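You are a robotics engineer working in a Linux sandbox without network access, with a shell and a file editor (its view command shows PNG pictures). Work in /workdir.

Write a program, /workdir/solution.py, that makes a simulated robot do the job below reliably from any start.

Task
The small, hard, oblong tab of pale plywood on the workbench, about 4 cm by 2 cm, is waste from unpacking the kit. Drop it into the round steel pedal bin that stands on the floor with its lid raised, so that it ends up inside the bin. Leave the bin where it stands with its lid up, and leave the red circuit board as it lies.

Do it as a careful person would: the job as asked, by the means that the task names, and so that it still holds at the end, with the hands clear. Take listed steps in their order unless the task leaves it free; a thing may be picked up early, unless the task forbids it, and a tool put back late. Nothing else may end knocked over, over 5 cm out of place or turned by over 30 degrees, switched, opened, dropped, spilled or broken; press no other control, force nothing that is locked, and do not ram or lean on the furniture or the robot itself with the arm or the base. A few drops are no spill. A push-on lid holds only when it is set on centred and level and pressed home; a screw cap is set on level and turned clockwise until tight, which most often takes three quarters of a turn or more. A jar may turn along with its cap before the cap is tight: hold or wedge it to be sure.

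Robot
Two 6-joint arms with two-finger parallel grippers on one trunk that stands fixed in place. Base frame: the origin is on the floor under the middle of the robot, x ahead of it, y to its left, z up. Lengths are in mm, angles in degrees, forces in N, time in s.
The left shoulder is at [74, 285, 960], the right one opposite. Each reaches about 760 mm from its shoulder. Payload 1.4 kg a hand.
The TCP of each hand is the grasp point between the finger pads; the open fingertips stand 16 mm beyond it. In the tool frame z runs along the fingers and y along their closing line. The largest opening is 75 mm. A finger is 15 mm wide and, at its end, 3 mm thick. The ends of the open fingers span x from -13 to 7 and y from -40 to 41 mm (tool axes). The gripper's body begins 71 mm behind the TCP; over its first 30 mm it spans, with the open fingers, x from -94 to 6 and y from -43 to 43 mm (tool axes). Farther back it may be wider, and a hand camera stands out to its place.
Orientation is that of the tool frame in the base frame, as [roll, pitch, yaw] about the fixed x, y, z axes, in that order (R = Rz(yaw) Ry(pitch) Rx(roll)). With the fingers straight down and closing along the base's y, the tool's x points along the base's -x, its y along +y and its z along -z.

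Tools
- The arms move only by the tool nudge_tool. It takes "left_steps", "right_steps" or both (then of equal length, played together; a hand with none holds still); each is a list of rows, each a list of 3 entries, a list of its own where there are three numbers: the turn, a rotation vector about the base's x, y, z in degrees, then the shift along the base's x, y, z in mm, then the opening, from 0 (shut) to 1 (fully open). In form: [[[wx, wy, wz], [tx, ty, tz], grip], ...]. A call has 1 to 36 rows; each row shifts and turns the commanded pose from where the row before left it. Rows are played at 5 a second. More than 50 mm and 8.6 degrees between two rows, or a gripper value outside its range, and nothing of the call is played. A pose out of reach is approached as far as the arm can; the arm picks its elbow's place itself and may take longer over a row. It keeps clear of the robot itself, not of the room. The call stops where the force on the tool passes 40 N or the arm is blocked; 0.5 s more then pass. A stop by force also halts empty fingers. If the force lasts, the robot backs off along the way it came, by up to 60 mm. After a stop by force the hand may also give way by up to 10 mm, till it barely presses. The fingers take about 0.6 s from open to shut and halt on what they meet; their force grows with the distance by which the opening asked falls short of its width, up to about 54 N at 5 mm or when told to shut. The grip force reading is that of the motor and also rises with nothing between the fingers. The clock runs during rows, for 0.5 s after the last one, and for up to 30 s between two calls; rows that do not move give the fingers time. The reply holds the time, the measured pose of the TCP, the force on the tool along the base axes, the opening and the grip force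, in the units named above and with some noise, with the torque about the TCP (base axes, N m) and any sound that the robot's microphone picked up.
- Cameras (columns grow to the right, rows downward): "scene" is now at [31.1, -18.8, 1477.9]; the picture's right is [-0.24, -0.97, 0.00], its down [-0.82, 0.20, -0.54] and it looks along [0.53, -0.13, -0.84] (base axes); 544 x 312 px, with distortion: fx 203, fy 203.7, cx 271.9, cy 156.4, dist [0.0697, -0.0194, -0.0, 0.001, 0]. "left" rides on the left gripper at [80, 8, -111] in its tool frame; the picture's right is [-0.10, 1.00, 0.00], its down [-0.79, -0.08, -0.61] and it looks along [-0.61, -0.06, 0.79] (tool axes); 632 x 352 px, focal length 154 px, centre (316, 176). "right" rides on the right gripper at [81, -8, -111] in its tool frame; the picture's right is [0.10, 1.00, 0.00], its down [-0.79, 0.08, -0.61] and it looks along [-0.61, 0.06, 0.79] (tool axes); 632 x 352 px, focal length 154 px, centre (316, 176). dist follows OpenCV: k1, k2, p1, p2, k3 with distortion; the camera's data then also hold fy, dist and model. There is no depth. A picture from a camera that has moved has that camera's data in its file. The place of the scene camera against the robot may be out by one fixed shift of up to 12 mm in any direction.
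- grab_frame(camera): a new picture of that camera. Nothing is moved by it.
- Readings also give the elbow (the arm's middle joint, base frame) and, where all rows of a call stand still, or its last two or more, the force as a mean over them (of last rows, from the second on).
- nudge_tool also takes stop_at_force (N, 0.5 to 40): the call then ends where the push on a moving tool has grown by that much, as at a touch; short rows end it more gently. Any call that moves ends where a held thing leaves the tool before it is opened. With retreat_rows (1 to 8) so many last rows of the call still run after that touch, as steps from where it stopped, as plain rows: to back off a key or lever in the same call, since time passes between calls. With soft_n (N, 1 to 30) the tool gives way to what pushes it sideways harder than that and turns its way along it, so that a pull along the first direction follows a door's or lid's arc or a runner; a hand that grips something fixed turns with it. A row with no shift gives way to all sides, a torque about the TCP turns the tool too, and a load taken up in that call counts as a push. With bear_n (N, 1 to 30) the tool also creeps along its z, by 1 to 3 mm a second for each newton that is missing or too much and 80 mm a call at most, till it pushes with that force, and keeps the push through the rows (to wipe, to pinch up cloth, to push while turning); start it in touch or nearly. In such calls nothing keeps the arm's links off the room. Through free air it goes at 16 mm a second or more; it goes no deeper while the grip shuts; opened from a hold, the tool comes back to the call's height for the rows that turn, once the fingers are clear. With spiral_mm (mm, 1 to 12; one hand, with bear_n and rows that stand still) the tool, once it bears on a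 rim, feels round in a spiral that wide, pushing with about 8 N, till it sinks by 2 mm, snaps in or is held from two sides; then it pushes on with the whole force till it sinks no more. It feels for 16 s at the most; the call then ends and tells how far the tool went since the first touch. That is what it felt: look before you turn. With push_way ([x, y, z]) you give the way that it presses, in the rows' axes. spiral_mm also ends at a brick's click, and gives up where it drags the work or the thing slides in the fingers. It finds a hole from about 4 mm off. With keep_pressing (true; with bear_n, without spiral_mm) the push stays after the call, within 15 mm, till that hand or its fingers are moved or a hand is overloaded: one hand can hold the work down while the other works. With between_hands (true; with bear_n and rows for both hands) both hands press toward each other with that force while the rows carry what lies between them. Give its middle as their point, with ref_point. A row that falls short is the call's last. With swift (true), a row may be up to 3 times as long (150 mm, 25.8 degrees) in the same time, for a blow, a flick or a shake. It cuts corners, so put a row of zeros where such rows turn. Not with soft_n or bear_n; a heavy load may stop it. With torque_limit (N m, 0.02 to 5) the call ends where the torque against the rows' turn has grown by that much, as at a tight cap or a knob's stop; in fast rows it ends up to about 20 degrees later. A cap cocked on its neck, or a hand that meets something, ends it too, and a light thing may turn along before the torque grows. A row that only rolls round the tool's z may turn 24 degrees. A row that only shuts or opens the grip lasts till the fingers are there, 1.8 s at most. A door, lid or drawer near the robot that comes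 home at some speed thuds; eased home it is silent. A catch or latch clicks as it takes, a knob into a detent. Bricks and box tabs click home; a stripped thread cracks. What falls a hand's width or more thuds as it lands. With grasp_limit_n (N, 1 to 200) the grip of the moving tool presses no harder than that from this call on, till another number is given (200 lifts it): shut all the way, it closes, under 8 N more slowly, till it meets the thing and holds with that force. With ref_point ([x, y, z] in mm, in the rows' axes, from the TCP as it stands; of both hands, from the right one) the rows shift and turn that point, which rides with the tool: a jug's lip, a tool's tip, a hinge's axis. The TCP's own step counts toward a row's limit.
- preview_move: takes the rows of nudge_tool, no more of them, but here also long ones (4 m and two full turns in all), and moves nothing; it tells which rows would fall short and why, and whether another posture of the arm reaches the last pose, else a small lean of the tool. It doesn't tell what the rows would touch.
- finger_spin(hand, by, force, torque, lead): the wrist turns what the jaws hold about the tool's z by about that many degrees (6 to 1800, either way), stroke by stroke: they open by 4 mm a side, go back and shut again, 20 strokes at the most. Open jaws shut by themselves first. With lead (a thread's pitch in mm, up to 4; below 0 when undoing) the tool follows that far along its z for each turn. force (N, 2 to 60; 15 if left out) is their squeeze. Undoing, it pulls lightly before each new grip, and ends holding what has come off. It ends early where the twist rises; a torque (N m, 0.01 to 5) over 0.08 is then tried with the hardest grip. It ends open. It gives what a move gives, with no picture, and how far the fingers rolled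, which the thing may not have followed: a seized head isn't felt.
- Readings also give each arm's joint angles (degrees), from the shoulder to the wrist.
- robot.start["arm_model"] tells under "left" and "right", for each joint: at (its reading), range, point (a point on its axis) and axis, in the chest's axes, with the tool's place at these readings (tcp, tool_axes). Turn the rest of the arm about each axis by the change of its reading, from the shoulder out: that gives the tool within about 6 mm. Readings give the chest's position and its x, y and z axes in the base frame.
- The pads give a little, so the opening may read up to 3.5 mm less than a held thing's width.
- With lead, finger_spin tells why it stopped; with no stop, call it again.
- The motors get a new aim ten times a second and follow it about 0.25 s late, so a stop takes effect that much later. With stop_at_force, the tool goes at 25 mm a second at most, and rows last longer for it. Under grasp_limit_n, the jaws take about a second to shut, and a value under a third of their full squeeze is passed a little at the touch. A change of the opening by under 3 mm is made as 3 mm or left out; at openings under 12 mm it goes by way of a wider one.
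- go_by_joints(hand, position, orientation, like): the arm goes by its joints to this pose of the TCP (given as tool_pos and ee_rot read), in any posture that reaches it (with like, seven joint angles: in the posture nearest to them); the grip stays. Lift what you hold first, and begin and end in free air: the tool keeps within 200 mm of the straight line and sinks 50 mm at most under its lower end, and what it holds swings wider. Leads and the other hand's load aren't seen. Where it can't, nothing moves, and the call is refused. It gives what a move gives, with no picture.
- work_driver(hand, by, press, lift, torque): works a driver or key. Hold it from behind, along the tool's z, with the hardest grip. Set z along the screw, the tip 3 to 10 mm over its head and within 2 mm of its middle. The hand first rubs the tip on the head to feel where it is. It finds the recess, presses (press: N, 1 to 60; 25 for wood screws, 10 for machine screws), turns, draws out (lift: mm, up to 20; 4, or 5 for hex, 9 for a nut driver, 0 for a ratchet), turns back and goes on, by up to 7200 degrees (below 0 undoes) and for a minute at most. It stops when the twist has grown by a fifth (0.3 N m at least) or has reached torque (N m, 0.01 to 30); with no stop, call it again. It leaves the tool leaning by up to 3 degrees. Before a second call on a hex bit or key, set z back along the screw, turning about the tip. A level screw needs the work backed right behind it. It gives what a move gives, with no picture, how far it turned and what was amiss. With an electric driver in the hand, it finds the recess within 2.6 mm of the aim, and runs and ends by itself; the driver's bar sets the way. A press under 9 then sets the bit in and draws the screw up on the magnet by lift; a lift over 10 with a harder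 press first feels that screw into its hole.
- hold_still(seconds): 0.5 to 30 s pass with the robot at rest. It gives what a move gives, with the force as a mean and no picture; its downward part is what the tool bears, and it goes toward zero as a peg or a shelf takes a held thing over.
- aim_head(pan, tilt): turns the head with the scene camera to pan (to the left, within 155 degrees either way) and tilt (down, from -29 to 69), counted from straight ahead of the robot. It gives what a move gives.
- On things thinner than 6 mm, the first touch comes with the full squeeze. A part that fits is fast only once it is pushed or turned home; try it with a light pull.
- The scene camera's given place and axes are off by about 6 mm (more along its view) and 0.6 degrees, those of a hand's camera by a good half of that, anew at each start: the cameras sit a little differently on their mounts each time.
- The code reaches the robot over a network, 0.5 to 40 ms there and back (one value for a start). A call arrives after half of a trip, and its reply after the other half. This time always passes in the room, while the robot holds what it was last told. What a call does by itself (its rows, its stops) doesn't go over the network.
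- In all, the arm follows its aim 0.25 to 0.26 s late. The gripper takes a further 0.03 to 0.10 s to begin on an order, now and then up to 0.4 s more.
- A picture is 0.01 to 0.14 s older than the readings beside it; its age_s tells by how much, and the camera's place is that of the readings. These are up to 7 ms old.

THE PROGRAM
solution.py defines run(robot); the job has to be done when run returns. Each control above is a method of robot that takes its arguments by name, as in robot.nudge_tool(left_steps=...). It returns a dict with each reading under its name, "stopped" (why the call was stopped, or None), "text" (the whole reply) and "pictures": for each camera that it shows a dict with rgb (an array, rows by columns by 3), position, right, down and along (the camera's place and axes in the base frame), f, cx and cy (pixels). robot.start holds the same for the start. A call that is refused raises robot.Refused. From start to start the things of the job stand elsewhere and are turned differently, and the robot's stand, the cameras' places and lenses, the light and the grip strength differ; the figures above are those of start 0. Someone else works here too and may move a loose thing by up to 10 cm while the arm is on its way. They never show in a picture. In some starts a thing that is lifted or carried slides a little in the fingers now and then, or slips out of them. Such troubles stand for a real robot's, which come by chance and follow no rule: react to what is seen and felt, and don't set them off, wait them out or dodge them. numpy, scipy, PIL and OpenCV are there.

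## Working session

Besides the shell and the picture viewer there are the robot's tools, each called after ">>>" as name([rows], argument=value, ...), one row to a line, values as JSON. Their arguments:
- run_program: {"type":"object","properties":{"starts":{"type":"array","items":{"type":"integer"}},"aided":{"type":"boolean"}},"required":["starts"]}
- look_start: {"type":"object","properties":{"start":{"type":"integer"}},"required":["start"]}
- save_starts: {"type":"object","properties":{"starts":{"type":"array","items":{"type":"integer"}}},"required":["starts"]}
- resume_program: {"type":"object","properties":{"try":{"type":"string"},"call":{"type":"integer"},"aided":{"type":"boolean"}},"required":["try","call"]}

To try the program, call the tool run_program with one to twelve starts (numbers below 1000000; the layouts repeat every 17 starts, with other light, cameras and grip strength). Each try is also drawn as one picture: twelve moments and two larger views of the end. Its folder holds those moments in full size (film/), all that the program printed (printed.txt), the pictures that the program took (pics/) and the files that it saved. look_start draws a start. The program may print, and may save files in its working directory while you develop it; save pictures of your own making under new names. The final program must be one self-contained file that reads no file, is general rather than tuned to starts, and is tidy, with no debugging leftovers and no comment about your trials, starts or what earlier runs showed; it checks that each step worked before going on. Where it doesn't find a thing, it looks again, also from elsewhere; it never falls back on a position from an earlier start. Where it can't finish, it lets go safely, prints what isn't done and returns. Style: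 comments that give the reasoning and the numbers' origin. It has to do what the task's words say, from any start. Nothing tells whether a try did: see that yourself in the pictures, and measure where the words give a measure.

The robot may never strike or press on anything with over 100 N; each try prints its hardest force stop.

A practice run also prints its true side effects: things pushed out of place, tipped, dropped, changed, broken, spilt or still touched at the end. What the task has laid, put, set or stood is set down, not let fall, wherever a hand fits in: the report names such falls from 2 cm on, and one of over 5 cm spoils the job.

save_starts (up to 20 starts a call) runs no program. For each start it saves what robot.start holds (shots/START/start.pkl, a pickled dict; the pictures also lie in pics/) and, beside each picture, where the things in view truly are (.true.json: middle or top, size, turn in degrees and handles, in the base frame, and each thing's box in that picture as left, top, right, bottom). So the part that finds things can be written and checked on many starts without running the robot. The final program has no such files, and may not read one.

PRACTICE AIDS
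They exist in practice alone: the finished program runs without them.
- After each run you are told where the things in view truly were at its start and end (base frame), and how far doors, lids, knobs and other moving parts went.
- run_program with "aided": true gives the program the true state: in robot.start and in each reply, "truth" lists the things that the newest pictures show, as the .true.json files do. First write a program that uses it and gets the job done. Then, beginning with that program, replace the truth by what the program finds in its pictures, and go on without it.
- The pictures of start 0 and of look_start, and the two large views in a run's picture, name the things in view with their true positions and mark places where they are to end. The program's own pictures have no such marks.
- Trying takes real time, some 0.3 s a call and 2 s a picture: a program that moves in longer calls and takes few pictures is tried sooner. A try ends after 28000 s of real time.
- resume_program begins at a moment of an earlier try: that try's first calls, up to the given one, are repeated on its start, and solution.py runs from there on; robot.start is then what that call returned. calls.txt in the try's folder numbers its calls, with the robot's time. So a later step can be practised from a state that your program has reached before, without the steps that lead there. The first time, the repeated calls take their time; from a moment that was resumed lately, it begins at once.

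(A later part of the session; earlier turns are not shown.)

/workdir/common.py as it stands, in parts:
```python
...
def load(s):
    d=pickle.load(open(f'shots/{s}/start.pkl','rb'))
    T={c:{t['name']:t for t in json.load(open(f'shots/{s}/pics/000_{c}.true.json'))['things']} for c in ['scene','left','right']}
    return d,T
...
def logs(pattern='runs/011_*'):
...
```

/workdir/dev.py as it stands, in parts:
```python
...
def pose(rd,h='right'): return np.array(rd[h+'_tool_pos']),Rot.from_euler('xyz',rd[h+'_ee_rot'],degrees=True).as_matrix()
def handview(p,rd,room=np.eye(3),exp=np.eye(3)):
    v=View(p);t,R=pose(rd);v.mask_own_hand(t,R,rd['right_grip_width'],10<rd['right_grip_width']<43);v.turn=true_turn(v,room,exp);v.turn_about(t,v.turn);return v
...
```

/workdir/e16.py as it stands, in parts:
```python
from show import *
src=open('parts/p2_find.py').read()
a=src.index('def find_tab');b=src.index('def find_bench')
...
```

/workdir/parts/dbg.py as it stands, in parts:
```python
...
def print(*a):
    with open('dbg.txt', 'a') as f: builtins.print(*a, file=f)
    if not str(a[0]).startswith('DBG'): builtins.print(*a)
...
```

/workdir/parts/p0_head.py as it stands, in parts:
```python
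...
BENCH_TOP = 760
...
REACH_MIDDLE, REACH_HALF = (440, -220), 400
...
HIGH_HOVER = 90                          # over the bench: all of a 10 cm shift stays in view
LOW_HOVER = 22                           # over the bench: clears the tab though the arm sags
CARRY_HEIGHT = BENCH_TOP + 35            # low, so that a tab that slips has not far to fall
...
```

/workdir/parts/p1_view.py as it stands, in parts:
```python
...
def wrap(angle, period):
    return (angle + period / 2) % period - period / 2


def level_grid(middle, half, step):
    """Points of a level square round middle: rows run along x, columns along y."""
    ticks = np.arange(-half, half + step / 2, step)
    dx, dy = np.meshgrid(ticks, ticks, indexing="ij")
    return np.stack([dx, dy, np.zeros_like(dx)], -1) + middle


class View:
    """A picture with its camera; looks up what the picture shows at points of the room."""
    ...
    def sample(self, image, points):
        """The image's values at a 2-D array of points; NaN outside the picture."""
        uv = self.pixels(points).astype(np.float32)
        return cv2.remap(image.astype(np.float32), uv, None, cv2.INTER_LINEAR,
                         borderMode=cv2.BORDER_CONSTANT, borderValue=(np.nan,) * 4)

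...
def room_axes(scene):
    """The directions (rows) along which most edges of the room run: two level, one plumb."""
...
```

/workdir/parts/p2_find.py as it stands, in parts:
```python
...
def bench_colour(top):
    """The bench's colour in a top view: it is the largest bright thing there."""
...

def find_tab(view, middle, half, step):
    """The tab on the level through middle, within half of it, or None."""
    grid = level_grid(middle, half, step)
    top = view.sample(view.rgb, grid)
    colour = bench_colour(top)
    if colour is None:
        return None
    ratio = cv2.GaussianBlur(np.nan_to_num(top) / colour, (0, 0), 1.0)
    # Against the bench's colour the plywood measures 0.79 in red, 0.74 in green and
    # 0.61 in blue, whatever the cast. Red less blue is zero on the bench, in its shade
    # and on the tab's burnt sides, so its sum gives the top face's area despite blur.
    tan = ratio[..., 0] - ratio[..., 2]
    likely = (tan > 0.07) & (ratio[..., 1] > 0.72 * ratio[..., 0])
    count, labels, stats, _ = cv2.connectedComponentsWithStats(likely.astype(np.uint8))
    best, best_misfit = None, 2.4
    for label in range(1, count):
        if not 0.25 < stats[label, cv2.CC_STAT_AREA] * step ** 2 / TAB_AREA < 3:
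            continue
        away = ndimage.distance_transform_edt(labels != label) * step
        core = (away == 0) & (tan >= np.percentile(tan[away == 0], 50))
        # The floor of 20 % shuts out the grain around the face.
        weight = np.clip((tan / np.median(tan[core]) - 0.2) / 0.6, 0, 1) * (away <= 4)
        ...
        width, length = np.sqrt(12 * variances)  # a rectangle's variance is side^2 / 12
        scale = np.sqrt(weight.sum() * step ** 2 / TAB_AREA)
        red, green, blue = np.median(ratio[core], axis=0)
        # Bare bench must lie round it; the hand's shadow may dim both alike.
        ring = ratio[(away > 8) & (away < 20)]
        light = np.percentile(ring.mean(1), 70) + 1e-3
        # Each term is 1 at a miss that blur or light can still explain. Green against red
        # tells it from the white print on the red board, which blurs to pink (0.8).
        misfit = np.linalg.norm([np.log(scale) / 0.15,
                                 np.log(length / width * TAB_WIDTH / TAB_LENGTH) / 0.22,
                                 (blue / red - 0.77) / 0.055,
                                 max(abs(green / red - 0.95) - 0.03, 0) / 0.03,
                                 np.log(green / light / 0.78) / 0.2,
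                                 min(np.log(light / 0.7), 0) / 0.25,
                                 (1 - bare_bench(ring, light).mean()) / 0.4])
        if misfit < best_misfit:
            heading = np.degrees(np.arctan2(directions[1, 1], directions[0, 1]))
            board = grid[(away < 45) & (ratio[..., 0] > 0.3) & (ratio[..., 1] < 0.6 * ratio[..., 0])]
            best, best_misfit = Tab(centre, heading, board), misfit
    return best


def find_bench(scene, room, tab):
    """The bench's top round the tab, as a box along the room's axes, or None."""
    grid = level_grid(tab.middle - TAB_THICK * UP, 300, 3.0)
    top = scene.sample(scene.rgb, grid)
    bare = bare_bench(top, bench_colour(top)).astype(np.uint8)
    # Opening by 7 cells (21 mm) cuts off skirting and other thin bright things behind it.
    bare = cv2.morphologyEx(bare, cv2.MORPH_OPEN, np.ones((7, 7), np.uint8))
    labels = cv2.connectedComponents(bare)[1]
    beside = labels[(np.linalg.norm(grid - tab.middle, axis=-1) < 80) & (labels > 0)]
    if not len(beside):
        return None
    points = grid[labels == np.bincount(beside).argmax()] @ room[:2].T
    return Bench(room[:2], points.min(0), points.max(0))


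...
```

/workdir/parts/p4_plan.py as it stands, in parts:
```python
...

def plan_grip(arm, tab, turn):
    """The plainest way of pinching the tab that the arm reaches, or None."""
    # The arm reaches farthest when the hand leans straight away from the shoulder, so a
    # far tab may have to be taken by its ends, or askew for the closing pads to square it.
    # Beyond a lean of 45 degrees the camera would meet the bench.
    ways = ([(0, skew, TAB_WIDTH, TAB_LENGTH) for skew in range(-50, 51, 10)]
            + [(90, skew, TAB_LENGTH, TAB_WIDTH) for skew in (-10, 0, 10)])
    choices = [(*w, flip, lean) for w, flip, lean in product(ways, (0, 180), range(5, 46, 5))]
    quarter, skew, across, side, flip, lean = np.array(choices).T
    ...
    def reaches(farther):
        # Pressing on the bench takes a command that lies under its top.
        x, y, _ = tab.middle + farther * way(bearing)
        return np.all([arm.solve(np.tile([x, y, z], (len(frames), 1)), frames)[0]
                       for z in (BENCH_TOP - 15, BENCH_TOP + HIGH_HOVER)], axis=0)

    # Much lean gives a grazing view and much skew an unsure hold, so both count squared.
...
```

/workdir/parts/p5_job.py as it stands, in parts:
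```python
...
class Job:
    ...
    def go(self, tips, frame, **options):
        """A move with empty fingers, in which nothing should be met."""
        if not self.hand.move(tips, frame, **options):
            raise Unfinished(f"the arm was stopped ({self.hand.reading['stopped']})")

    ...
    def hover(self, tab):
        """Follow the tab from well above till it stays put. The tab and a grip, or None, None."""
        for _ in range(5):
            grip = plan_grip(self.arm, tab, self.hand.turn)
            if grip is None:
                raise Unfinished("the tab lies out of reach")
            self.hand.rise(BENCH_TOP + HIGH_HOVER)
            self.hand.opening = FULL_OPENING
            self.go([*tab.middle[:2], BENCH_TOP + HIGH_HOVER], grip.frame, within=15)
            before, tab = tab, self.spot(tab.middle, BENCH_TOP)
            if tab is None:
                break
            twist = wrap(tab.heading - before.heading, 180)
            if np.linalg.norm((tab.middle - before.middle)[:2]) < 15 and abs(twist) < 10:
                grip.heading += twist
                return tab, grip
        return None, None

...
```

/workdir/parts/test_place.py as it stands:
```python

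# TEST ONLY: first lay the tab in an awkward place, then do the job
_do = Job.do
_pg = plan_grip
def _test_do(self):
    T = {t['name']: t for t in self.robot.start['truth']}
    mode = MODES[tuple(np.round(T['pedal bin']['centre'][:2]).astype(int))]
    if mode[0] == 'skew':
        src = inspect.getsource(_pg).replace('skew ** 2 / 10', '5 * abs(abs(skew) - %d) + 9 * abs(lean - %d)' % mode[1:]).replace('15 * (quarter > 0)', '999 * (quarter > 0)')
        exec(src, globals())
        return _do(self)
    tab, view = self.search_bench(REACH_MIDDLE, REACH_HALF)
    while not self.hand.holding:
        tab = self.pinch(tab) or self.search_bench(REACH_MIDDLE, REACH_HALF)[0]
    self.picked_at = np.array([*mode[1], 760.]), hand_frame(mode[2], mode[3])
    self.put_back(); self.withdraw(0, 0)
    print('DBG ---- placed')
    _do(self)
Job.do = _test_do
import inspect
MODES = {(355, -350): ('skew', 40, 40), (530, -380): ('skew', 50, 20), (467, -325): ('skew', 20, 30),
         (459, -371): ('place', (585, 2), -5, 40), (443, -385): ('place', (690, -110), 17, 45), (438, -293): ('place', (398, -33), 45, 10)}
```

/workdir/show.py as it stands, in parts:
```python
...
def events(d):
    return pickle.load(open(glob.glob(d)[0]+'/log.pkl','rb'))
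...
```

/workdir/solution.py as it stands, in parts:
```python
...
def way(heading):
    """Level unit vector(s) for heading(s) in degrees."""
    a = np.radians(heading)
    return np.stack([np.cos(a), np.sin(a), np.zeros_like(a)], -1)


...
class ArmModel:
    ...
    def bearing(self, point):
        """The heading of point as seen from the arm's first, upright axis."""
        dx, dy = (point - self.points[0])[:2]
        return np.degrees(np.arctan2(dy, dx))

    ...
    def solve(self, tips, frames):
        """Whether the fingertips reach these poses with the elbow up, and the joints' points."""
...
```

```bash
cd /workdir && ls runs | tail -20; cat runs/019_start3/dbg.txt | head -60; cat pm.py; cat dev.py; cat show.py; cat parts/dbg.py; ls runs/019_start3 runs/019_start3/pics | head -80
```

```text
017_start201
017_start202
017_start203
017_start204
017_start205
017_start206
017_start207
017_start208
017_start209
017_start210
017_start211
018_start13
018_start4
018_start5
019_start13
019_start3
019_start4
019_start5
019_start6
019_start8
DBG search [ 510. -108.  765.]
DBG spot [ 511. -110.  854.] [511. -99.] 152 0
DBG spot [ 510. -102.  782.] [510. -99.] 152 0
DBG spot [ 512. -100.  760.] [508. -99.] 154 0
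DBG   miss [-3.6 -1.3] 2 drift [  2.3   2.1 -22.3]
DBG shut 20.5 heading -25 lean 10 span 22
DBG ---- placed
DBG search [583.  -2. 765.]
DBG bin [ 461. -371.  345.] 192.0 58 11
DBG spot [586.  -5. 861.] [582.   7.] 170 2829
DBG spot [580.   6. 784.] None
DBG search [583.  -2. 765.]
DBG spot [583.  -7. 855.] [582.   8.] 169 2895
DBG spot [581.   8. 785.] None
DBG search [583.  -2. 765.]
DBG spot [582.  -6. 854.] [583.   8.] 170 2904
DBG spot [583.   6. 787.] None
DBG search [583.  -2. 765.]
DBG spot [584.  -6. 856.] [583.   8.] 170 2891
DBG spot [580.   7. 782.] None
DBG search [583.  -2. 765.]
DBG spot [583.  -8. 855.] [582.   7.] 170 2898
DBG spot [581.   9. 787.] None
DBG search [583.  -2. 765.]
DBG spot [581.  -7. 855.] [583.   7.] 170 2921
DBG spot [584.   7. 787.] None
DBG search [583.  -2. 765.]
DBG spot [583.  -8. 855.] [583.   8.] 169 2903
DBG spot [580.   8. 785.] None
DBG search [583.  -2. 765.]
DBG spot [582.  -6. 855.] [583.   8.] 170 2919
DBG spot [581.   7. 785.] None
DBG search [583.  -2. 765.]
The tab is not known to be in the bin: eight tries at the tab have failed.
from show import *
# usage: pm.py crop(0/1) cols run:k,k,k ...
crop=int(sys.argv[1]);cols=int(sys.argv[2]);ims=[]
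for a in sys.argv[3:]:
    d,ks=a.split(':');P=[e for e in events('runs/'+d) if e[0]=='pic']
    for k in map(int,ks.split(',')):
        im=list(P[k][1]['pictures'].values())[0]['rgb']
        im=cv2.resize(im[110:250,226:406],None,fx=2.5,fy=2.5,interpolation=cv2.INTER_CUBIC) if crop else cv2.resize(im,(632,352))
        im=im.copy();cv2.putText(im,d.split('start')[1]+':%d'%k,(4,16),0,.5,(255,0,255),1);ims.append(im)
while len(ims)%cols:ims.append(ims[0]*0)
cv2.imwrite('pics/m.png',np.vstack([np.hstack(ims[i:i+cols]) for i in range(0,len(ims),cols)])[...,::-1])
from common import *
for _f in sorted(glob.glob('/workdir/parts/p[0-5]_*.py')): exec(open(_f).read())
def pose(rd,h='right'): return np.array(rd[h+'_tool_pos']),Rot.from_euler('xyz',rd[h+'_ee_rot'],degrees=True).as_matrix()
def handview(p,rd,room=np.eye(3),exp=np.eye(3)):
    v=View(p);t,R=pose(rd);v.mask_own_hand(t,R,rd['right_grip_width'],10<rd['right_grip_width']<43);v.turn=true_turn(v,room,exp);v.turn_about(t,v.turn);return v
def hl(R): return round(np.degrees(np.arctan2(-R[0,1],R[1,1]))),round(np.degrees(np.arccos(-R[2,2])))
from dev import *
import sys
def events(d):
    return pickle.load(open(glob.glob(d)[0]+'/log.pkl','rb'))
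if __name__=='__main__':
    L=events(sys.argv[1]);k=0
    for e in L:
        r=e[1]
        if e[0]=='pic':
            T={t['name']:t for t in r.get('truth',[])};t=T.get('plywood spacer')
            print('   pic',k,list(r['pictures']),t and (t['centre'],t['yaw'],t['tilt']));k+=1
        elif e[0]=='nudge_tool':
            t,R=pose(r);kw=e[2];rows=kw.get('right_steps',[])
            print(r['t'],'n',len(rows),np.sum([x[1] for x in rows],0).round(1),'bear' if 'bear_n' in kw else '','->',(t+R@FINGERTIP).round(1),hl(R),'F',r['right_contact_force'],'w',r['right_grip_width'],'el',r['right_joint angles'][3],r['stopped'] or '',r.get('heard',''))


import builtins
def print(*a):
    with open('dbg.txt', 'a') as f: builtins.print(*a, file=f)
    if not str(a[0]).startswith('DBG'): builtins.print(*a)
_run = run
def run(robot):
    import pickle
    log = []
    class Spy:
        start = robot.start
        Refused = robot.Refused
        last = robot.start
        def __getattr__(self, name):
            def call(**kw):
                r = getattr(robot, name)(**kw)
                if name == 'grab_frame': log.append(('pic', r, Spy.last))
                else:
                    Spy.last = r; log.append((name, r, kw))
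                return r
            return call
    log.append(('start', robot.start, None))
    try: _run(Spy())
    finally: pickle.dump(log, open('log.pkl', 'wb'))
runs/019_start3:
calls.txt
dbg.txt
film
film.png
log.pkl
pics
printed.txt
solution.py

runs/019_start3/pics:
000_left.json
000_left.png
000_right.json
000_right.png
000_scene.json
000_scene.png
002_scene.json
002_scene.png
004_right.json
004_right.png
007_right.json
007_right.png
010_right.json
010_right.png
027_scene.json
027_scene.png
028_right.json
028_right.png
030_scene.json
030_scene.png
032_right.json
032_right.png
037_right.json
037_right.png
040_right.json
040_right.png
046_scene.json
046_scene.png
048_right.json
048_right.png
051_right.json
051_right.png
057_scene.json
057_scene.png
059_right.json
059_right.png
062_right.json
062_right.png
068_scene.json
068_scene.png
070_right.json
070_right.png
073_right.json
073_right.png
079_scene.json
079_scene.png
081_right.json
081_right.png
084_right.json
084_right.png
090_scene.json
090_scene.png
092_right.json
092_right.png
095_right.json
095_right.png
101_scene.json
101_scene.png
103_right.json
103_right.png
105_right.json
105_right.png
111_scene.json
111_scene.png
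113_right.json
113_right.png
115_right.json
115_right.png
121_scene.json
```

```bash
cd /workdir && python3 show.py runs/019_start3 | grep pic | head -14; python3 pm.py 1 2 019_start3:8,9,11,12
```

```text
   pic 0 ['scene'] ([508.0, -98.0, 762.0], 152.0, 0)
   pic 1 ['right'] ([508.0, -98.0, 762.0], 152.0, 0)
   pic 2 ['right'] ([508.0, -98.0, 762.0], 152.0, 0)
   pic 3 ['right'] ([508.0, -98.0, 762.0], 152.0, 0)
   pic 4 ['scene'] ([583.0, 7.0, 762.0], 171.0, 0)
   pic 5 ['right'] ([583.0, 7.0, 762.0], 171.0, 0)
   pic 6 ['scene'] ([583.0, 7.0, 762.0], 171.0, 0)
   pic 7 ['right'] ([583.0, 7.0, 762.0], 171.0, 0)
   pic 8 ['right'] ([583.0, 7.0, 762.0], 171.0, 0)
   pic 9 ['right'] ([583.0, 7.0, 762.0], 171.0, 0)
   pic 10 ['scene'] ([583.0, 7.0, 762.0], 171.0, 0)
   pic 11 ['right'] ([583.0, 7.0, 762.0], 171.0, 0)
   pic 12 ['right'] ([583.0, 7.0, 762.0], 171.0, 0)
   pic 13 ['scene'] ([583.0, 7.0, 762.0], 171.0, 0)
```

View /workdir/pics/m.png

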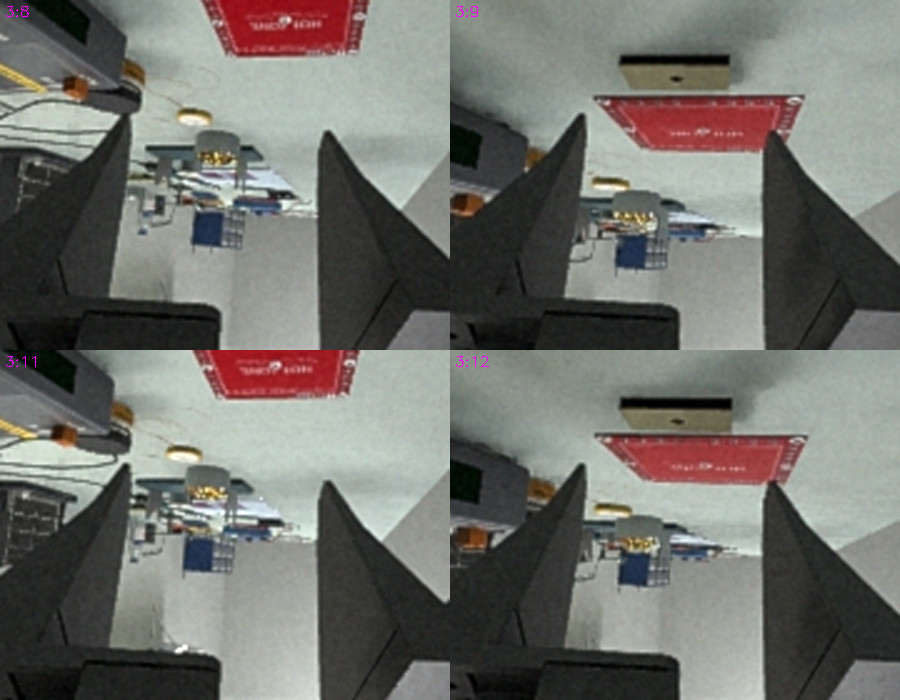

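```bash
cd /workdir && cat > e18.py <<'EOF'
from show import *
import inspect
src=open('parts/p2_find.py').read()
i=src.index('def find_tab');j=src.index('def find_bench')
s=src[i:j].replace('misfit = np.linalg.norm([','terms = np.array([').replace('        if misfit < best_misfit','        misfit=np.linalg.norm(terms);print("   ",centre.round(),terms.round(2),round(misfit,2),round(light,2))\n        if misfit < best_misfit')
exec(s)
L=events('runs/019_start3');P=[e for e in L if e[0]=='pic']
room=room_axes(View(L[0][1]['pictures']['scene']))
for k in (8,9,11,12,14,15):
    v=handview(P[k][1]['pictures']['right'],P[k][2],room)
    print(k);find_tab(v,np.array([583,7,765.]),140,1.0)
    top=v.sample(v.rgb,level_grid(np.array([583,7,765.]),140,1.0))
    if k==9: cv2.imwrite('pics/m.png',cv2.resize(np.nan_to_num(top).astype(np.uint8)[::-1,::-1,::-1],None,fx=3,fy=3))
EOF
python3 e18.py
```

```text
8
    [586.  86. 765.] [ 3.44 -2.82  0.6   4.53 -0.28  0.    1.1 ] 6.48 1.03
    [581.   9. 765.] [ 0.18 -0.22 -0.41  0.    0.32  0.    0.62] 0.86 1.0
9
11
    [587.  88. 765.] [ 3.54 -2.77  0.59  4.39 -0.23  0.    1.14] 6.42 1.03
    [582.   9. 765.] [ 0.18 -0.23 -0.34  0.    0.35  0.    0.68] 0.89 0.99
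12
    [720. 126. 765.] [-4.53  2.96 -0.93  2.28 -1.45  0.    1.38] 6.28 0.84
14
    [587.  88. 765.] [ 3.55 -2.76  0.61  4.39 -0.21  0.    1.14] 6.42 1.03
    [582.   9. 765.] [ 0.22 -0.25 -0.47  0.17  0.27  0.    0.68] 0.95 0.99
15
```

View /workdir/pics/m.png

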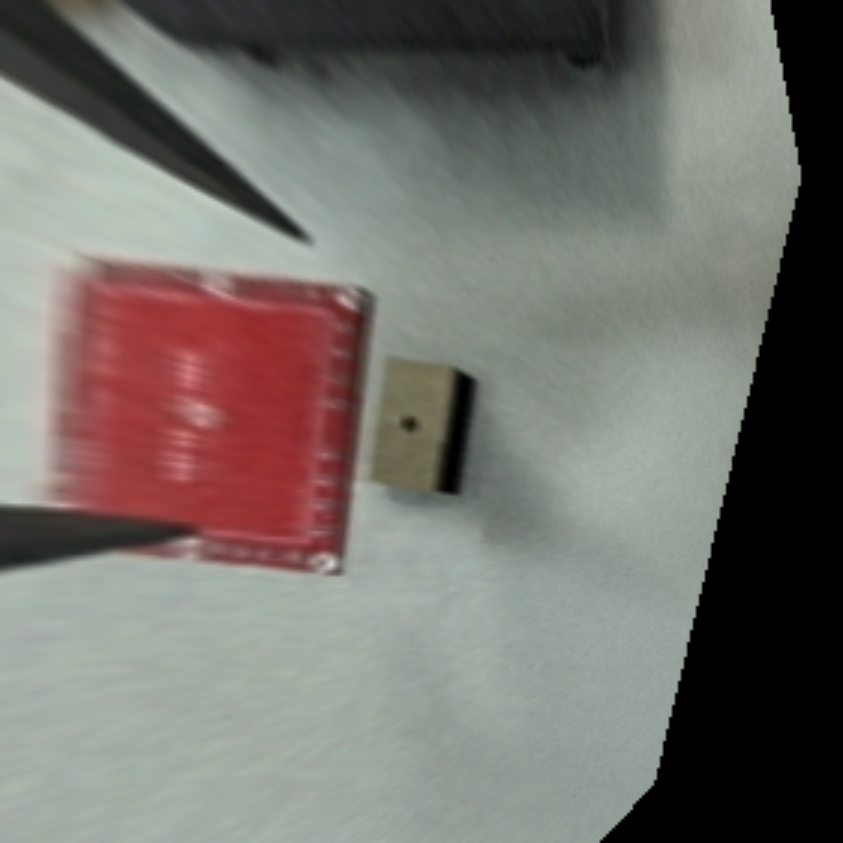

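```bash
cd /workdir && cat > e19.py <<'EOF'
from show import *
L=events('runs/019_start3');P=[e for e in L if e[0]=='pic']
room=room_axes(View(L[0][1]['pictures']['scene']))
ims=[]
for k in (8,9,12):
    v=handview(P[k][1]['pictures']['right'],P[k][2],room)
    top=v.sample(v.rgb,level_grid(np.array([583,7,765.]),140,1.0))
    colour=bench_colour(top)
    ratio = cv2.GaussianBlur(np.nan_to_num(top) / colour, (0, 0), 1.0)
    tan = ratio[..., 0] - ratio[..., 2]
    likely = (tan > 0.07) & (ratio[..., 1] > 0.72 * ratio[..., 0])
    l2 = (tan > 0.07) & (ratio[..., 1] > 0.85 * ratio[..., 0])
    ims.append(np.vstack([np.clip(128+tan*600,0,255)[::-1,::-1],likely[::-1,::-1]*100+l2[::-1,::-1]*155]))
cv2.imwrite('pics/m.png',cv2.resize(np.hstack(ims).astype(np.uint8),None,fx=1.5,fy=1.5))
EOF
python3 e19.py
```

```text
(no output)
```

View /workdir/pics/m.png

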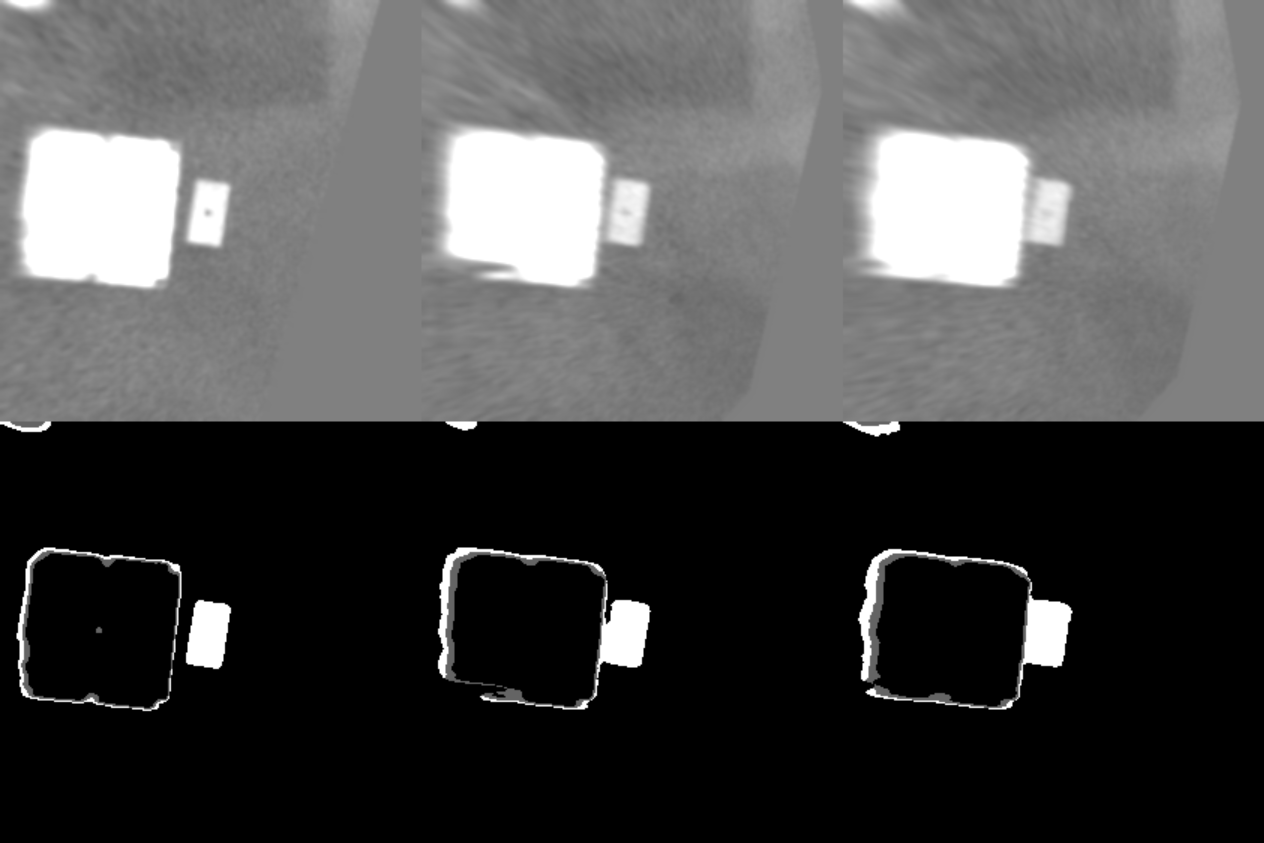

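```bash
cd /workdir && cat e16.py; cat e15.py; cat common.py
```

```text
from show import *
src=open('parts/p2_find.py').read()
a=src.index('def find_tab');b=src.index('def find_bench')
f=src[a:b].replace('def find_tab','def cands').replace("        if misfit < best_misfit:","        OUT.append((centre,misfit,scale,length/width,blue/red,green/light,green/red,bare_bench(ring,light).mean(),light,colour.max()))\n        if misfit < best_misfit:")
exec(f)
TR={'scene':[],'hand':[]};FA={'scene':[],'hand':[]}
def add(kind,v,mid,half,step,true,tag):
    global OUT
    OUT=[];cands(v,mid,half,step)
    for o in OUT:
        ok=true is not None and np.linalg.norm(o[0][:2]-true[:2])<35
        if ok:TR[kind].append((tag,)+o)
        elif o[1]<4:FA[kind].append((tag,)+o)
for s in list(range(17))+list(range(100,140)):
    d,TT=load(s);tt=TT['scene'].get('plywood spacer')
    add('scene',View(d['pictures']['scene']),np.array([520,-50,765.]),400,2.,np.array(tt['centre']) if tt else None,s)
for pat in('runs/011_*','runs/005_*','runs/006_*','runs/014_*'):
  for d,k,c,p,rd,T in logs(pat):
    if c!='right' or 'plywood spacer' not in T:continue
    t,R=pose(rd)
    if not 755<t[2]<900 or rd['right_grip_width']<44 or t[1]<-130:continue
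    v=handview(p,rd);add('hand',v,np.r_[t[:2],765.],200,1.,np.array(T['plywood spacer']['centre']),d[-6:]+':%d'%k)
np.set_printoptions(precision=2,suppress=True,linewidth=150)
print('misfit scale aspect b/r green g/r ring light benchmax')
for k in TR:
    A=np.array([x[2:] for x in TR[k]],float);print(k,'true',len(A));print(np.percentile(A,[0,3,50,97,100],axis=0))
    for x in sorted(TR[k],key=lambda x:-x[2])[:5]:print('   T',x[0],x[1][:2].round(),np.array(x[2:],float))
    print('false',len(FA[k]))
    for x in sorted(FA[k],key=lambda x:x[2])[:12]:print('   F',x[0],x[1][:2].round(),np.array(x[2:],float))
from dev import *
# scene search with the tab present, and with it painted out
for s in list(range(17))+list(range(100,140)):
    d,TT=load(s);p=dict(d['pictures']['scene']);tt=TT['scene'].get('plywood spacer')
    mid=np.array([*REACH_MIDDLE,765.])
    t=find_tab(View(p),mid,REACH_HALF,2.)
    o=None if t is None else (t.middle-tt['centre'])[:2].round().tolist()
    if tt:
        l,u,r,b=np.array(tt['box']).astype(int);m=np.zeros(p['rgb'].shape[:2],np.uint8);m[u-2:b+3,l-2:r+3]=1
        p['rgb']=cv2.inpaint(np.ascontiguousarray(p['rgb']),m,3,cv2.INPAINT_TELEA)
    f=find_tab(View(p),mid,REACH_HALF,2.)
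    sc=View(d['pictures']['scene']);h=handview(d['pictures']['right'],d,room_axes(sc))
    m=find_mouth([h,sc],np.array([*REACH_MIDDLE,345.]),REACH_HALF)
    print(s,o,f and ('FALSE',f.middle.round(),f.scale),None if m is None else (m-TT['right']['pedal bin']['centre'])[:2].round().tolist(),end=' | ')
import pickle,json,glob,cv2
import numpy as np
from scipy.spatial.transform import Rotation as Rot
def load(s):
    d=pickle.load(open(f'shots/{s}/start.pkl','rb'))
    T={c:{t['name']:t for t in json.load(open(f'shots/{s}/pics/000_{c}.true.json'))['things']} for c in ['scene','left','right']}
    return d,T
def proj(p,X):
    X=np.atleast_2d(X).astype(float)-np.array(p['position'])
    z=X@np.array(p['along']);x=X@np.array(p['right'])/z;y=X@np.array(p['down'])/z
    if 'dist' in p:
        k1,k2,p1,p2,k3=p['dist'];r=x*x+y*y;g=1+k1*r+k2*r*r+k3*r**3
        x,y=x*g+2*p1*x*y+p2*(r+2*x*x),y*g+p1*(r+2*y*y)+2*p2*x*y
    return np.c_[p['f']*x+p['cx'],p.get('fy',p['f'])*y+p['cy']]
def ray(p,uv):
    uv=np.atleast_2d(uv).astype(float)
    K=np.array([[p['f'],0,p['cx']],[0,p.get('fy',p['f']),p['cy']],[0,0,1]])
    n=cv2.undistortPoints(uv[:,None],K,np.array(p.get('dist',np.zeros(5)),float))[:,0]
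    return n[:,:1]*np.array(p['right'])+n[:,1:]*np.array(p['down'])+np.array(p['along'])
def onplane(p,uv,z):
    r=ray(p,uv);o=np.array(p['position'])
    return o+r*((z-o[2])/r[:,2:])
def fk(model,q):
    R=np.array(model['tool_axes']).T;p=np.array(model['tcp'],float)
    pts=[np.array(x,float) for x in model['point']]
    for i in range(6,-1,-1):
        a=np.array(model['axis'][i],float)
        if not a.any(): continue
        M=Rot.from_rotvec(a/np.linalg.norm(a)*np.radians(q[i]-model['at'][i])).as_matrix()
        o=np.array(model['point'][i]);p=o+M@(p-o);R=M@R
        for j in range(i+1,7): pts[j]=o+M@(pts[j]-o)
    return p+[0,0,960],R,np.array(pts)+[0,0,960]
def logs(pattern='runs/011_*'):
    for d in sorted(glob.glob(pattern)):
        try: L=pickle.load(open(d+'/log.pkl','rb'))
        except Exception: continue
        k=0
        for e in L:
            if e[0]=='pic':
                for c,p in e[1]['pictures'].items():
                    yield d,k,c,p,e[2],{t['name']:t for t in e[1].get('truth',[])}
                k+=1
```

```bash
cd /workdir && cat > e20.py <<'EOF'
from show import *
import sys
from multiprocessing import Pool
src=open('parts/p2_find.py').read()
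a=src.index('def find_tab');b=src.index('def find_bench')
base=src[a:b].replace("        if misfit < best_misfit:","        OUT.append((centre,misfit,scale,np.degrees(np.arctan2(directions[1, 1], directions[0, 1]))))\n        if misfit < best_misfit:")
old='tan = ratio[..., 0] - ratio[..., 2]'
V={'old':base,'m2':base.replace(old,'tan = np.minimum(ratio[..., 0] - ratio[..., 2], 2*(ratio[..., 1] - ratio[..., 2]))'),
 'm3':base.replace(old,'tan = np.minimum(ratio[..., 0] - ratio[..., 2], 3*(ratio[..., 1] - ratio[..., 2]))')}
for k,f in V.items(): exec(f.replace('def find_tab','def c_'+k))
def one(v,mid,half,step,true,tag,kind):
    global OUT
    res={}
    for k in V:
        OUT=[];globals()['c_'+k](v,mid,half,step)
        tr=[o for o in OUT if true is not None and np.linalg.norm(o[0][:2]-true['centre'][:2])<35]
        fa=[o for o in OUT if not any(o is t for t in tr)]
        t=min(tr,key=lambda o:o[1]) if tr else None
        res[k]=(t[1] if t else 9,min([o[1] for o in fa]+[9]),np.linalg.norm(t[0][:2]-true['centre'][:2]) if t else np.nan,abs(wrap(t[3]-true['yaw'],180)) if t else np.nan,t[2] if t else np.nan)
    return kind,tag,res
def shot(s):
    d,TT=load(s);tt=TT['scene'].get('plywood spacer')
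    return [one(View(d['pictures']['scene']),np.array([*REACH_MIDDLE,765.]),400,2.,tt,s,'start')] if tt else []
def runs(dd):
    R=[]
    for d,k,c,p,rd,T in logs(dd):
        tt=T.get('plywood spacer')
        if not tt or abs(tt['centre'][2]-762)>3:continue
        tag=d[5:]+':%d'%k
        if c=='scene':
            R.append(one(View(p),np.array([*REACH_MIDDLE,765.]),400,2.,tt,tag,'scene'));continue
        if c!='right':continue
        t,Rr=pose(rd)
        if not 755<t[2]<900 or rd['right_grip_width']<44 or np.linalg.norm(t[:2]-tt['centre'][:2])>110:continue
        R.append(one(handview(p,rd),np.r_[t[:2],765.],140,1.,tt,tag,'hand'))
    return R
with Pool(4) as P:
    R=sum(P.map(shot,list(range(17))+list(range(100,140))),[])+sum(P.map(runs,sorted(glob.glob('runs/01[1-9]_*'))),[])
np.set_printoptions(precision=2,suppress=True,linewidth=150)
for kind in('start','scene','hand'):
    for k in V:
        S=[r for r in R if r[0]==kind];A=np.array([r[2][k] for r in S])
        print(kind,k,len(A),'missed',(A[:,0]>2.4).sum(),'false',(A[:,1]<2.4).sum(),'true pct',np.percentile(A[:,0],[50,90,97]),'false min',np.sort(A[:,1])[:3],'err',np.nanpercentile(A[:,2],[50,95]),'yaw',np.nanpercentile(A[:,3],[50,95]),'scale',np.nanpercentile(A[:,4],[3,50,97]))
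        print('     ',[(r[1],round(r[2][k][0],1)) for r in sorted(S,key=lambda r:-r[2][k][0])[:6]])
EOF
nproc; time python3 e20.py
```

```text
2
start old 57 missed 1 false 0 true pct [0.89 1.18 1.62] false min [2.54 2.83 3.09] err [ 9.02 16.65] yaw [1.16 3.48] scale [1.   1.04 1.09]
      [(136, 9), (102, np.float64(2.2)), (9, np.float64(1.4)), (120, np.float64(1.3)), (137, np.float64(1.3)), (119, np.float64(1.2))]
start m2 57 missed 1 false 0 true pct [0.89 1.18 1.62] false min [2.73 2.98 3.19] err [ 9.02 16.65] yaw [1.16 3.48] scale [1.   1.04 1.09]
      [(136, 9), (102, np.float64(2.2)), (9, np.float64(1.4)), (120, np.float64(1.3)), (137, np.float64(1.3)), (119, np.float64(1.2))]
start m3 57 missed 1 false 0 true pct [0.89 1.18 1.62] false min [2.54 2.84 3.2 ] err [ 9.02 16.65] yaw [1.16 3.48] scale [1.   1.04 1.09]
      [(136, 9), (102, np.float64(2.2)), (9, np.float64(1.4)), (120, np.float64(1.3)), (137, np.float64(1.3)), (119, np.float64(1.2))]
scene old 87 missed 6 false 1 true pct [0.81 1.14 9.  ] false min [2.16 2.46 2.74] err [11.54 23.7 ] yaw [1.46 4.12] scale [1.   1.05 1.1 ]
      [('011_start17:7', 9), ('011_start24:7', 9), ('011_start27:7', 9), ('011_start29:7', 9), ('011_start30:7', 9), ('011_start17:0', np.float64(3.1))]
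scene m2 87 missed 6 false 0 true pct [0.81 1.14 9.  ] false min [2.4  2.79 2.82] err [11.54 23.7 ] yaw [1.44 4.12] scale [1.   1.05 1.1 ]
      [('011_start17:7', 9), ('011_start24:7', 9), ('011_start27:7', 9), ('011_start29:7', 9), ('011_start30:7', 9), ('011_start17:0', np.float64(3.1))]
scene m3 87 missed 6 false 1 true pct [0.81 1.14 9.  ] false min [2.16 2.48 2.7 ] err [11.54 23.7 ] yaw [1.46 4.12] scale [1.   1.05 1.1 ]
      [('011_start17:7', 9), ('011_start24:7', 9), ('011_start27:7', 9), ('011_start29:7', 9), ('011_start30:7', 9), ('011_start17:0', np.float64(3.1))]
hand old 183 missed 12 false 0 true pct [0.68 1.62 9.  ] false min [2.65 2.83 2.97] err [ 5.57 15.09] yaw [0.61 4.4 ] scale [0.96 1.03 1.09]
      [('011_start27:5', 9), ('011_start27:6', 9), ('019_start3:9', 9), ('019_start3:12', 9), ('019_start3:15', 9), ('019_start3:18', 9)]
hand m2 183 missed 4 false 0 true pct [0.68 1.42 2.1 ] false min [2.64 2.8  2.97] err [ 5.02 15.08] yaw [0.64 4.36] scale [0.96 1.03 1.1 ]
      [('011_start27:5', 9), ('011_start27:6', 9), ('019_start4:7', 9), ('019_start4:6', np.float64(2.5)), ('011_start29:6', np.float64(2.1)), ('011_start17:6', np.float64(2.1))]
hand m3 183 missed 4 false 0 true pct [0.68 1.5  2.1 ] false min [2.65 2.82 2.97] err [ 5.12 15.08] yaw [0.65 4.37] scale [0.96 1.03 1.11]
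      [('011_start27:5', 9), ('011_start27:6', 9), ('019_start4:7', 9), ('019_start4:6', np.float64(2.5)), ('011_start29:6', np.float64(2.1)), ('019_start4:5', np.float64(2.1))]
real	0m24.878s
user	0m43.489s
sys	0m4.278s
```

```bash
cd /workdir && python3 pm.py 0 2 011_start27:5,6 019_start4:5,6,7 011_start17:7; cat runs/019_start4/dbg.txt; cat runs/019_start6/dbg.txt; python3 show.py runs/011_start27 | head -30
```

```text
DBG search [529. -42. 765.]
DBG bin [ 354. -353.  345.] 84.0 149 43
DBG spot [531. -45. 856.] [530. -43.] 62 0
DBG spot [532. -41. 788.] [549. -36.] 59 0
DBG spot [528. -44. 773.] [521. -49.] 59 0
DBG   miss [-8.8 -2.3] -3 drift [-1.  -0.5 -9.4]
DBG spot [524. -48. 773.] [520. -47.] 60 0
DBG   miss [-4.1  2.7] 1 drift [  3.2   1.3 -22.6]
DBG shut 20.5 heading 20 lean 40 span 28
DBG mouth [ 357. -354.  345.] 20.5
DBG release [ 360. -352.  389.] thud
DBG yellow 0.29
Done: the tab lies in the bin.
DBG search [507. -66. 765.]
DBG spot [509. -68. 854.] [509. -77.] -155 0
DBG spot [506. -74. 787.] [510. -78.] -155 0
DBG spot [508. -80. 758.] [512. -77.] -156 0
DBG   miss [5.3 1.3] 0 drift [  2.5   0.  -20.4]
DBG shut 20.5 heading 23 lean 15 span 22
DBG ---- placed
DBG search [ 691. -100.  765.]
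DBG bin [ 442. -382.  345.] 12.0 167 40
The tab is not known to be in the bin: the tab lies out of reach.
   pic 0 ['scene', 'right', 'left'] ([399.0, -27.0, 762.0], 110.0, 0)
   pic 1 ['scene'] ([399.0, -27.0, 762.0], 110.0, 0)
   pic 2 ['right'] ([399.0, -27.0, 762.0], 110.0, 0)
   pic 3 ['right'] ([399.0, -27.0, 762.0], 110.0, 0)
   pic 4 ['right'] ([400.0, -25.0, 763.0], 110.0, 0)
   pic 5 ['right'] ([423.0, 59.0, 762.0], 108.0, 0)
   pic 6 ['right'] ([423.0, 59.0, 762.0], 108.0, 0)
   pic 7 ['scene'] ([423.0, 59.0, 762.0], 108.0, 0)
   pic 8 ['right'] ([423.0, 59.0, 762.0], 108.0, 0)
   pic 9 ['right'] ([423.0, 59.0, 762.0], 108.0, 0)
   pic 10 ['right'] ([423.0, 59.0, 762.0], 108.0, 0)
   pic 11 ['scene'] ([423.0, 59.0, 762.0], 108.0, 0)
   pic 12 ['right'] ([423.0, 59.0, 762.0], 108.0, 0)
   pic 13 ['right'] ([423.0, 59.0, 762.0], 108.0, 0)
   pic 14 ['right'] ([423.0, 59.0, 762.0], 108.0, 0)
```

View /workdir/pics/m.png

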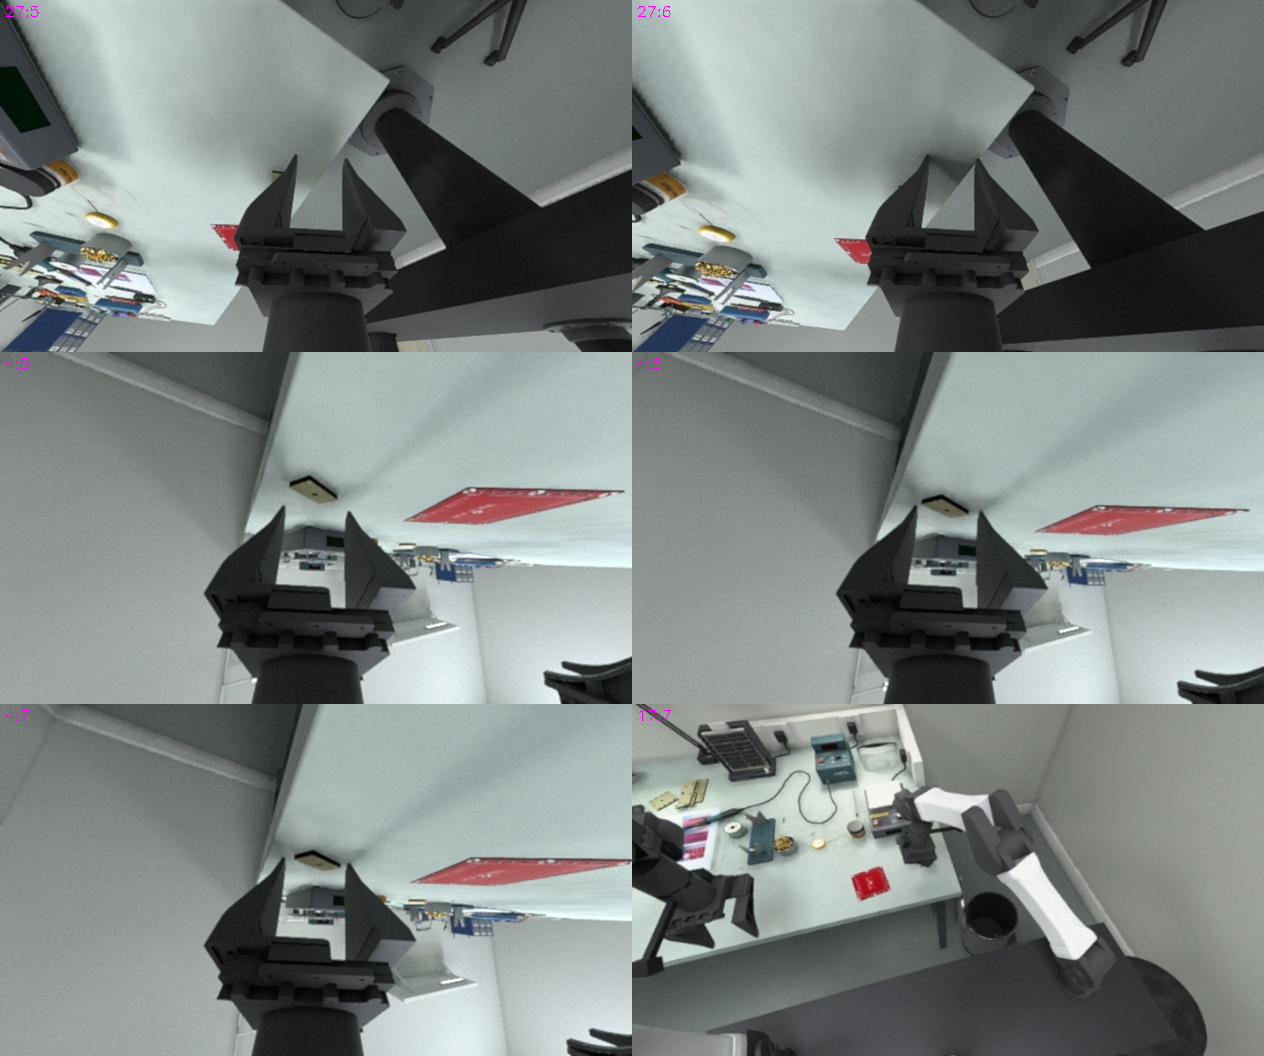

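```bash
cd /workdir && python3 - <<'EOF'
import re
def sub(f,a,b):
    s=open(f).read();assert s.count(a)==1,(f,a,s.count(a));open(f,'w').write(s.replace(a,b))
sub('parts/p2_find.py','''    # and on the tab's burnt sides, so its sum gives the top face's area despite blur.
    tan = ratio[..., 0] - ratio[..., 2]
''','''    # and on the tab's burnt sides, so its sum gives the top face's area despite blur.
    # Green less blue is zero on the red board, whose blurred rim would else merge with it.
    tan = np.minimum(ratio[..., 0] - ratio[..., 2], 2 * (ratio[..., 1] - ratio[..., 2]))
''')
sub('parts/p0_head.py','''LOW_HOVER = 22 ''','''HOVER_SHORT = 12                         # of the tab: up there the arm reaches 10 mm less far
LOW_HOVER = 22 ''')
sub('parts/p4_plan.py','''        x, y, _ = tab.middle + farther * way(bearing)
        return np.all([arm.solve(np.tile([x, y, z], (len(frames), 1)), frames)[0]
                       for z in (BENCH_TOP - 15, BENCH_TOP + HIGH_HOVER)], axis=0)
''','''        places = (np.array([*tab.middle[:2], BENCH_TOP - 15]), hover_place(arm, tab))
        return np.all([arm.solve(np.tile(place + farther * way(bearing), (len(frames), 1)), frames)[0]
                       for place in places], axis=0)
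''')
sub('parts/p4_plan.py','''def plan_grip(arm, tab, turn):''','''def hover_place(arm, tab):
    """From where the hand takes its first close look at the tab."""
    x, y, _ = tab.middle - HOVER_SHORT * way(arm.bearing(tab.middle))
    return np.array([x, y, BENCH_TOP + HIGH_HOVER])


def plan_grip(arm, tab, turn):''')
sub('parts/p5_job.py','''self.go([*tab.middle[:2], BENCH_TOP + HIGH_HOVER], grip.frame, within=15)''','''self.go(hover_place(self.arm, tab), grip.frame, within=15)''')
EOF
python3 build.py dbg && cat parts/test_place.py >> solution.py; cat parts/test_slip.py
```

```text
985 lines

# TEST ONLY: fake a slip by opening the fingers in one of the carrying calls
import types
_hplay = Hand.play
_state = {'n': 0, 'done': False}
def _play(self, rows, **o):
    mode = int(abs(self.robot.start['right_tool_pos'][0])) % 3
    if self.holding and not _state['done']:
        z = self.tips[2]; dz = sum(r[1][2] for r in rows); d = np.linalg.norm(np.sum([r[1][:2] for r in rows], 0))
        if (mode == 0 and dz > 15 and z > 764) or (mode == 1 and d > 100) or (mode == 2 and z < 700):
            _state['done'] = True; print('DBG FAKE SLIP mode', mode, self.tips.round())
            k = 1 if mode == 1 else len(rows)
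            _hplay(self, rows[:k] + [[[0, 0, 0], [0, 0, 0], 0.8]] * 3 + [[[0, 0, 0], [0, 0, 0], 0]] * 2)
            self.reading['stopped'] = 'fake'
            return False
    return _hplay(self, rows, **o)
Hand.play = _play
```

>>> run_program(starts=[3,6], aided=true)

```text
start 3: the program ran to its end; ended at 76 s after 52 calls; force stops 0; side effects: none; picture: runs/020_start3/film.png
truly, at the start (base frame, mm): plywood spacer middle [508.0, -98.0, 762.0], turned 152.0 degrees; pedal bin middle [459.0, -371.0, 172.0], turned 97.0 degrees; heater board middle [584.0, 79.0, 761.0], turned 173.0 degrees; brass wool tip cleaner middle [735.0, 355.0, 781.0], turned -90.0 degrees; solder wick reel middle [733.0, 244.0, 764.0], turned -80.0 degrees; iron rest middle [790.0, 435.0, 793.0], turned -90.0 degrees
truly, at the end (base frame, mm): plywood spacer middle [470.0, -374.0, 26.0], turned 47.0 degrees; pedal bin middle [459.0, -371.0, 172.0], turned 97.0 degrees; heater board middle [587.0, 85.0, 761.0], turned 174.0 degrees; brass wool tip cleaner middle [735.0, 355.0, 781.0], turned -90.0 degrees; solder wick reel middle [733.0, 244.0, 764.0], turned -80.0 degrees; iron rest middle [790.0, 435.0, 793.0], turned -90.0 degrees
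truly, parts that move: hot plate dial turns from 0 (shut) to 240 (open) degrees: 0 at the start, 0 to 0 on the way, 0 at the end; hot plate switch slides from 0 (shut) to 12 (open) mm: 0 at the start, 0 to 0 on the way, 0 at the end; pedal bin lid turns from 0 (shut) to 94 (open) degrees: 94 at the start, 94 to 94 on the way, 94 at the end; pedal turns from 0 (shut) to 6 (open) degrees: -0 at the start, -0 to -0 on the way, -0 at the end
Done: the tab lies in the bin.

start 6: the program ran to its end; ended at 83 s after 56 calls; force stops 0; side effects: none; picture: runs/020_start6/film.png
truly, at the start (base frame, mm): plywood spacer middle [511.0, -70.0, 762.0], turned -155.0 degrees; pedal bin middle [443.0, -385.0, 172.0], turned -78.0 degrees; heater board middle [619.0, 222.0, 761.0], turned 44.0 degrees; brass wool tip cleaner middle [735.0, 355.0, 781.0], turned -90.0 degrees; solder wick reel middle [733.0, 244.0, 764.0], turned -80.0 degrees; iron rest middle [790.0, 435.0, 793.0], turned -90.0 degrees
truly, at the end (base frame, mm): plywood spacer middle [462.0, -388.0, 26.0], turned 168.0 degrees; pedal bin middle [443.0, -385.0, 172.0], turned -78.0 degrees; heater board middle [619.0, 222.0, 761.0], turned 44.0 degrees; brass wool tip cleaner middle [735.0, 355.0, 781.0], turned -90.0 degrees; solder wick reel middle [733.0, 244.0, 764.0], turned -80.0 degrees; iron rest middle [790.0, 435.0, 793.0], turned -90.0 degrees
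truly, parts that move: hot plate dial turns from 0 (shut) to 240 (open) degrees: 0 at the start, 0 to 0 on the way, 0 at the end; hot plate switch slides from 0 (shut) to 12 (open) mm: 0 at the start, 0 to 0 on the way, 0 at the end; pedal bin lid turns from 0 (shut) to 94 (open) degrees: 94 at the start, 94 to 94 on the way, 94 at the end; pedal turns from 0 (shut) to 6 (open) degrees: -0 at the start, -0 to -0 on the way, -0 at the end
Done: the tab lies in the bin.
```

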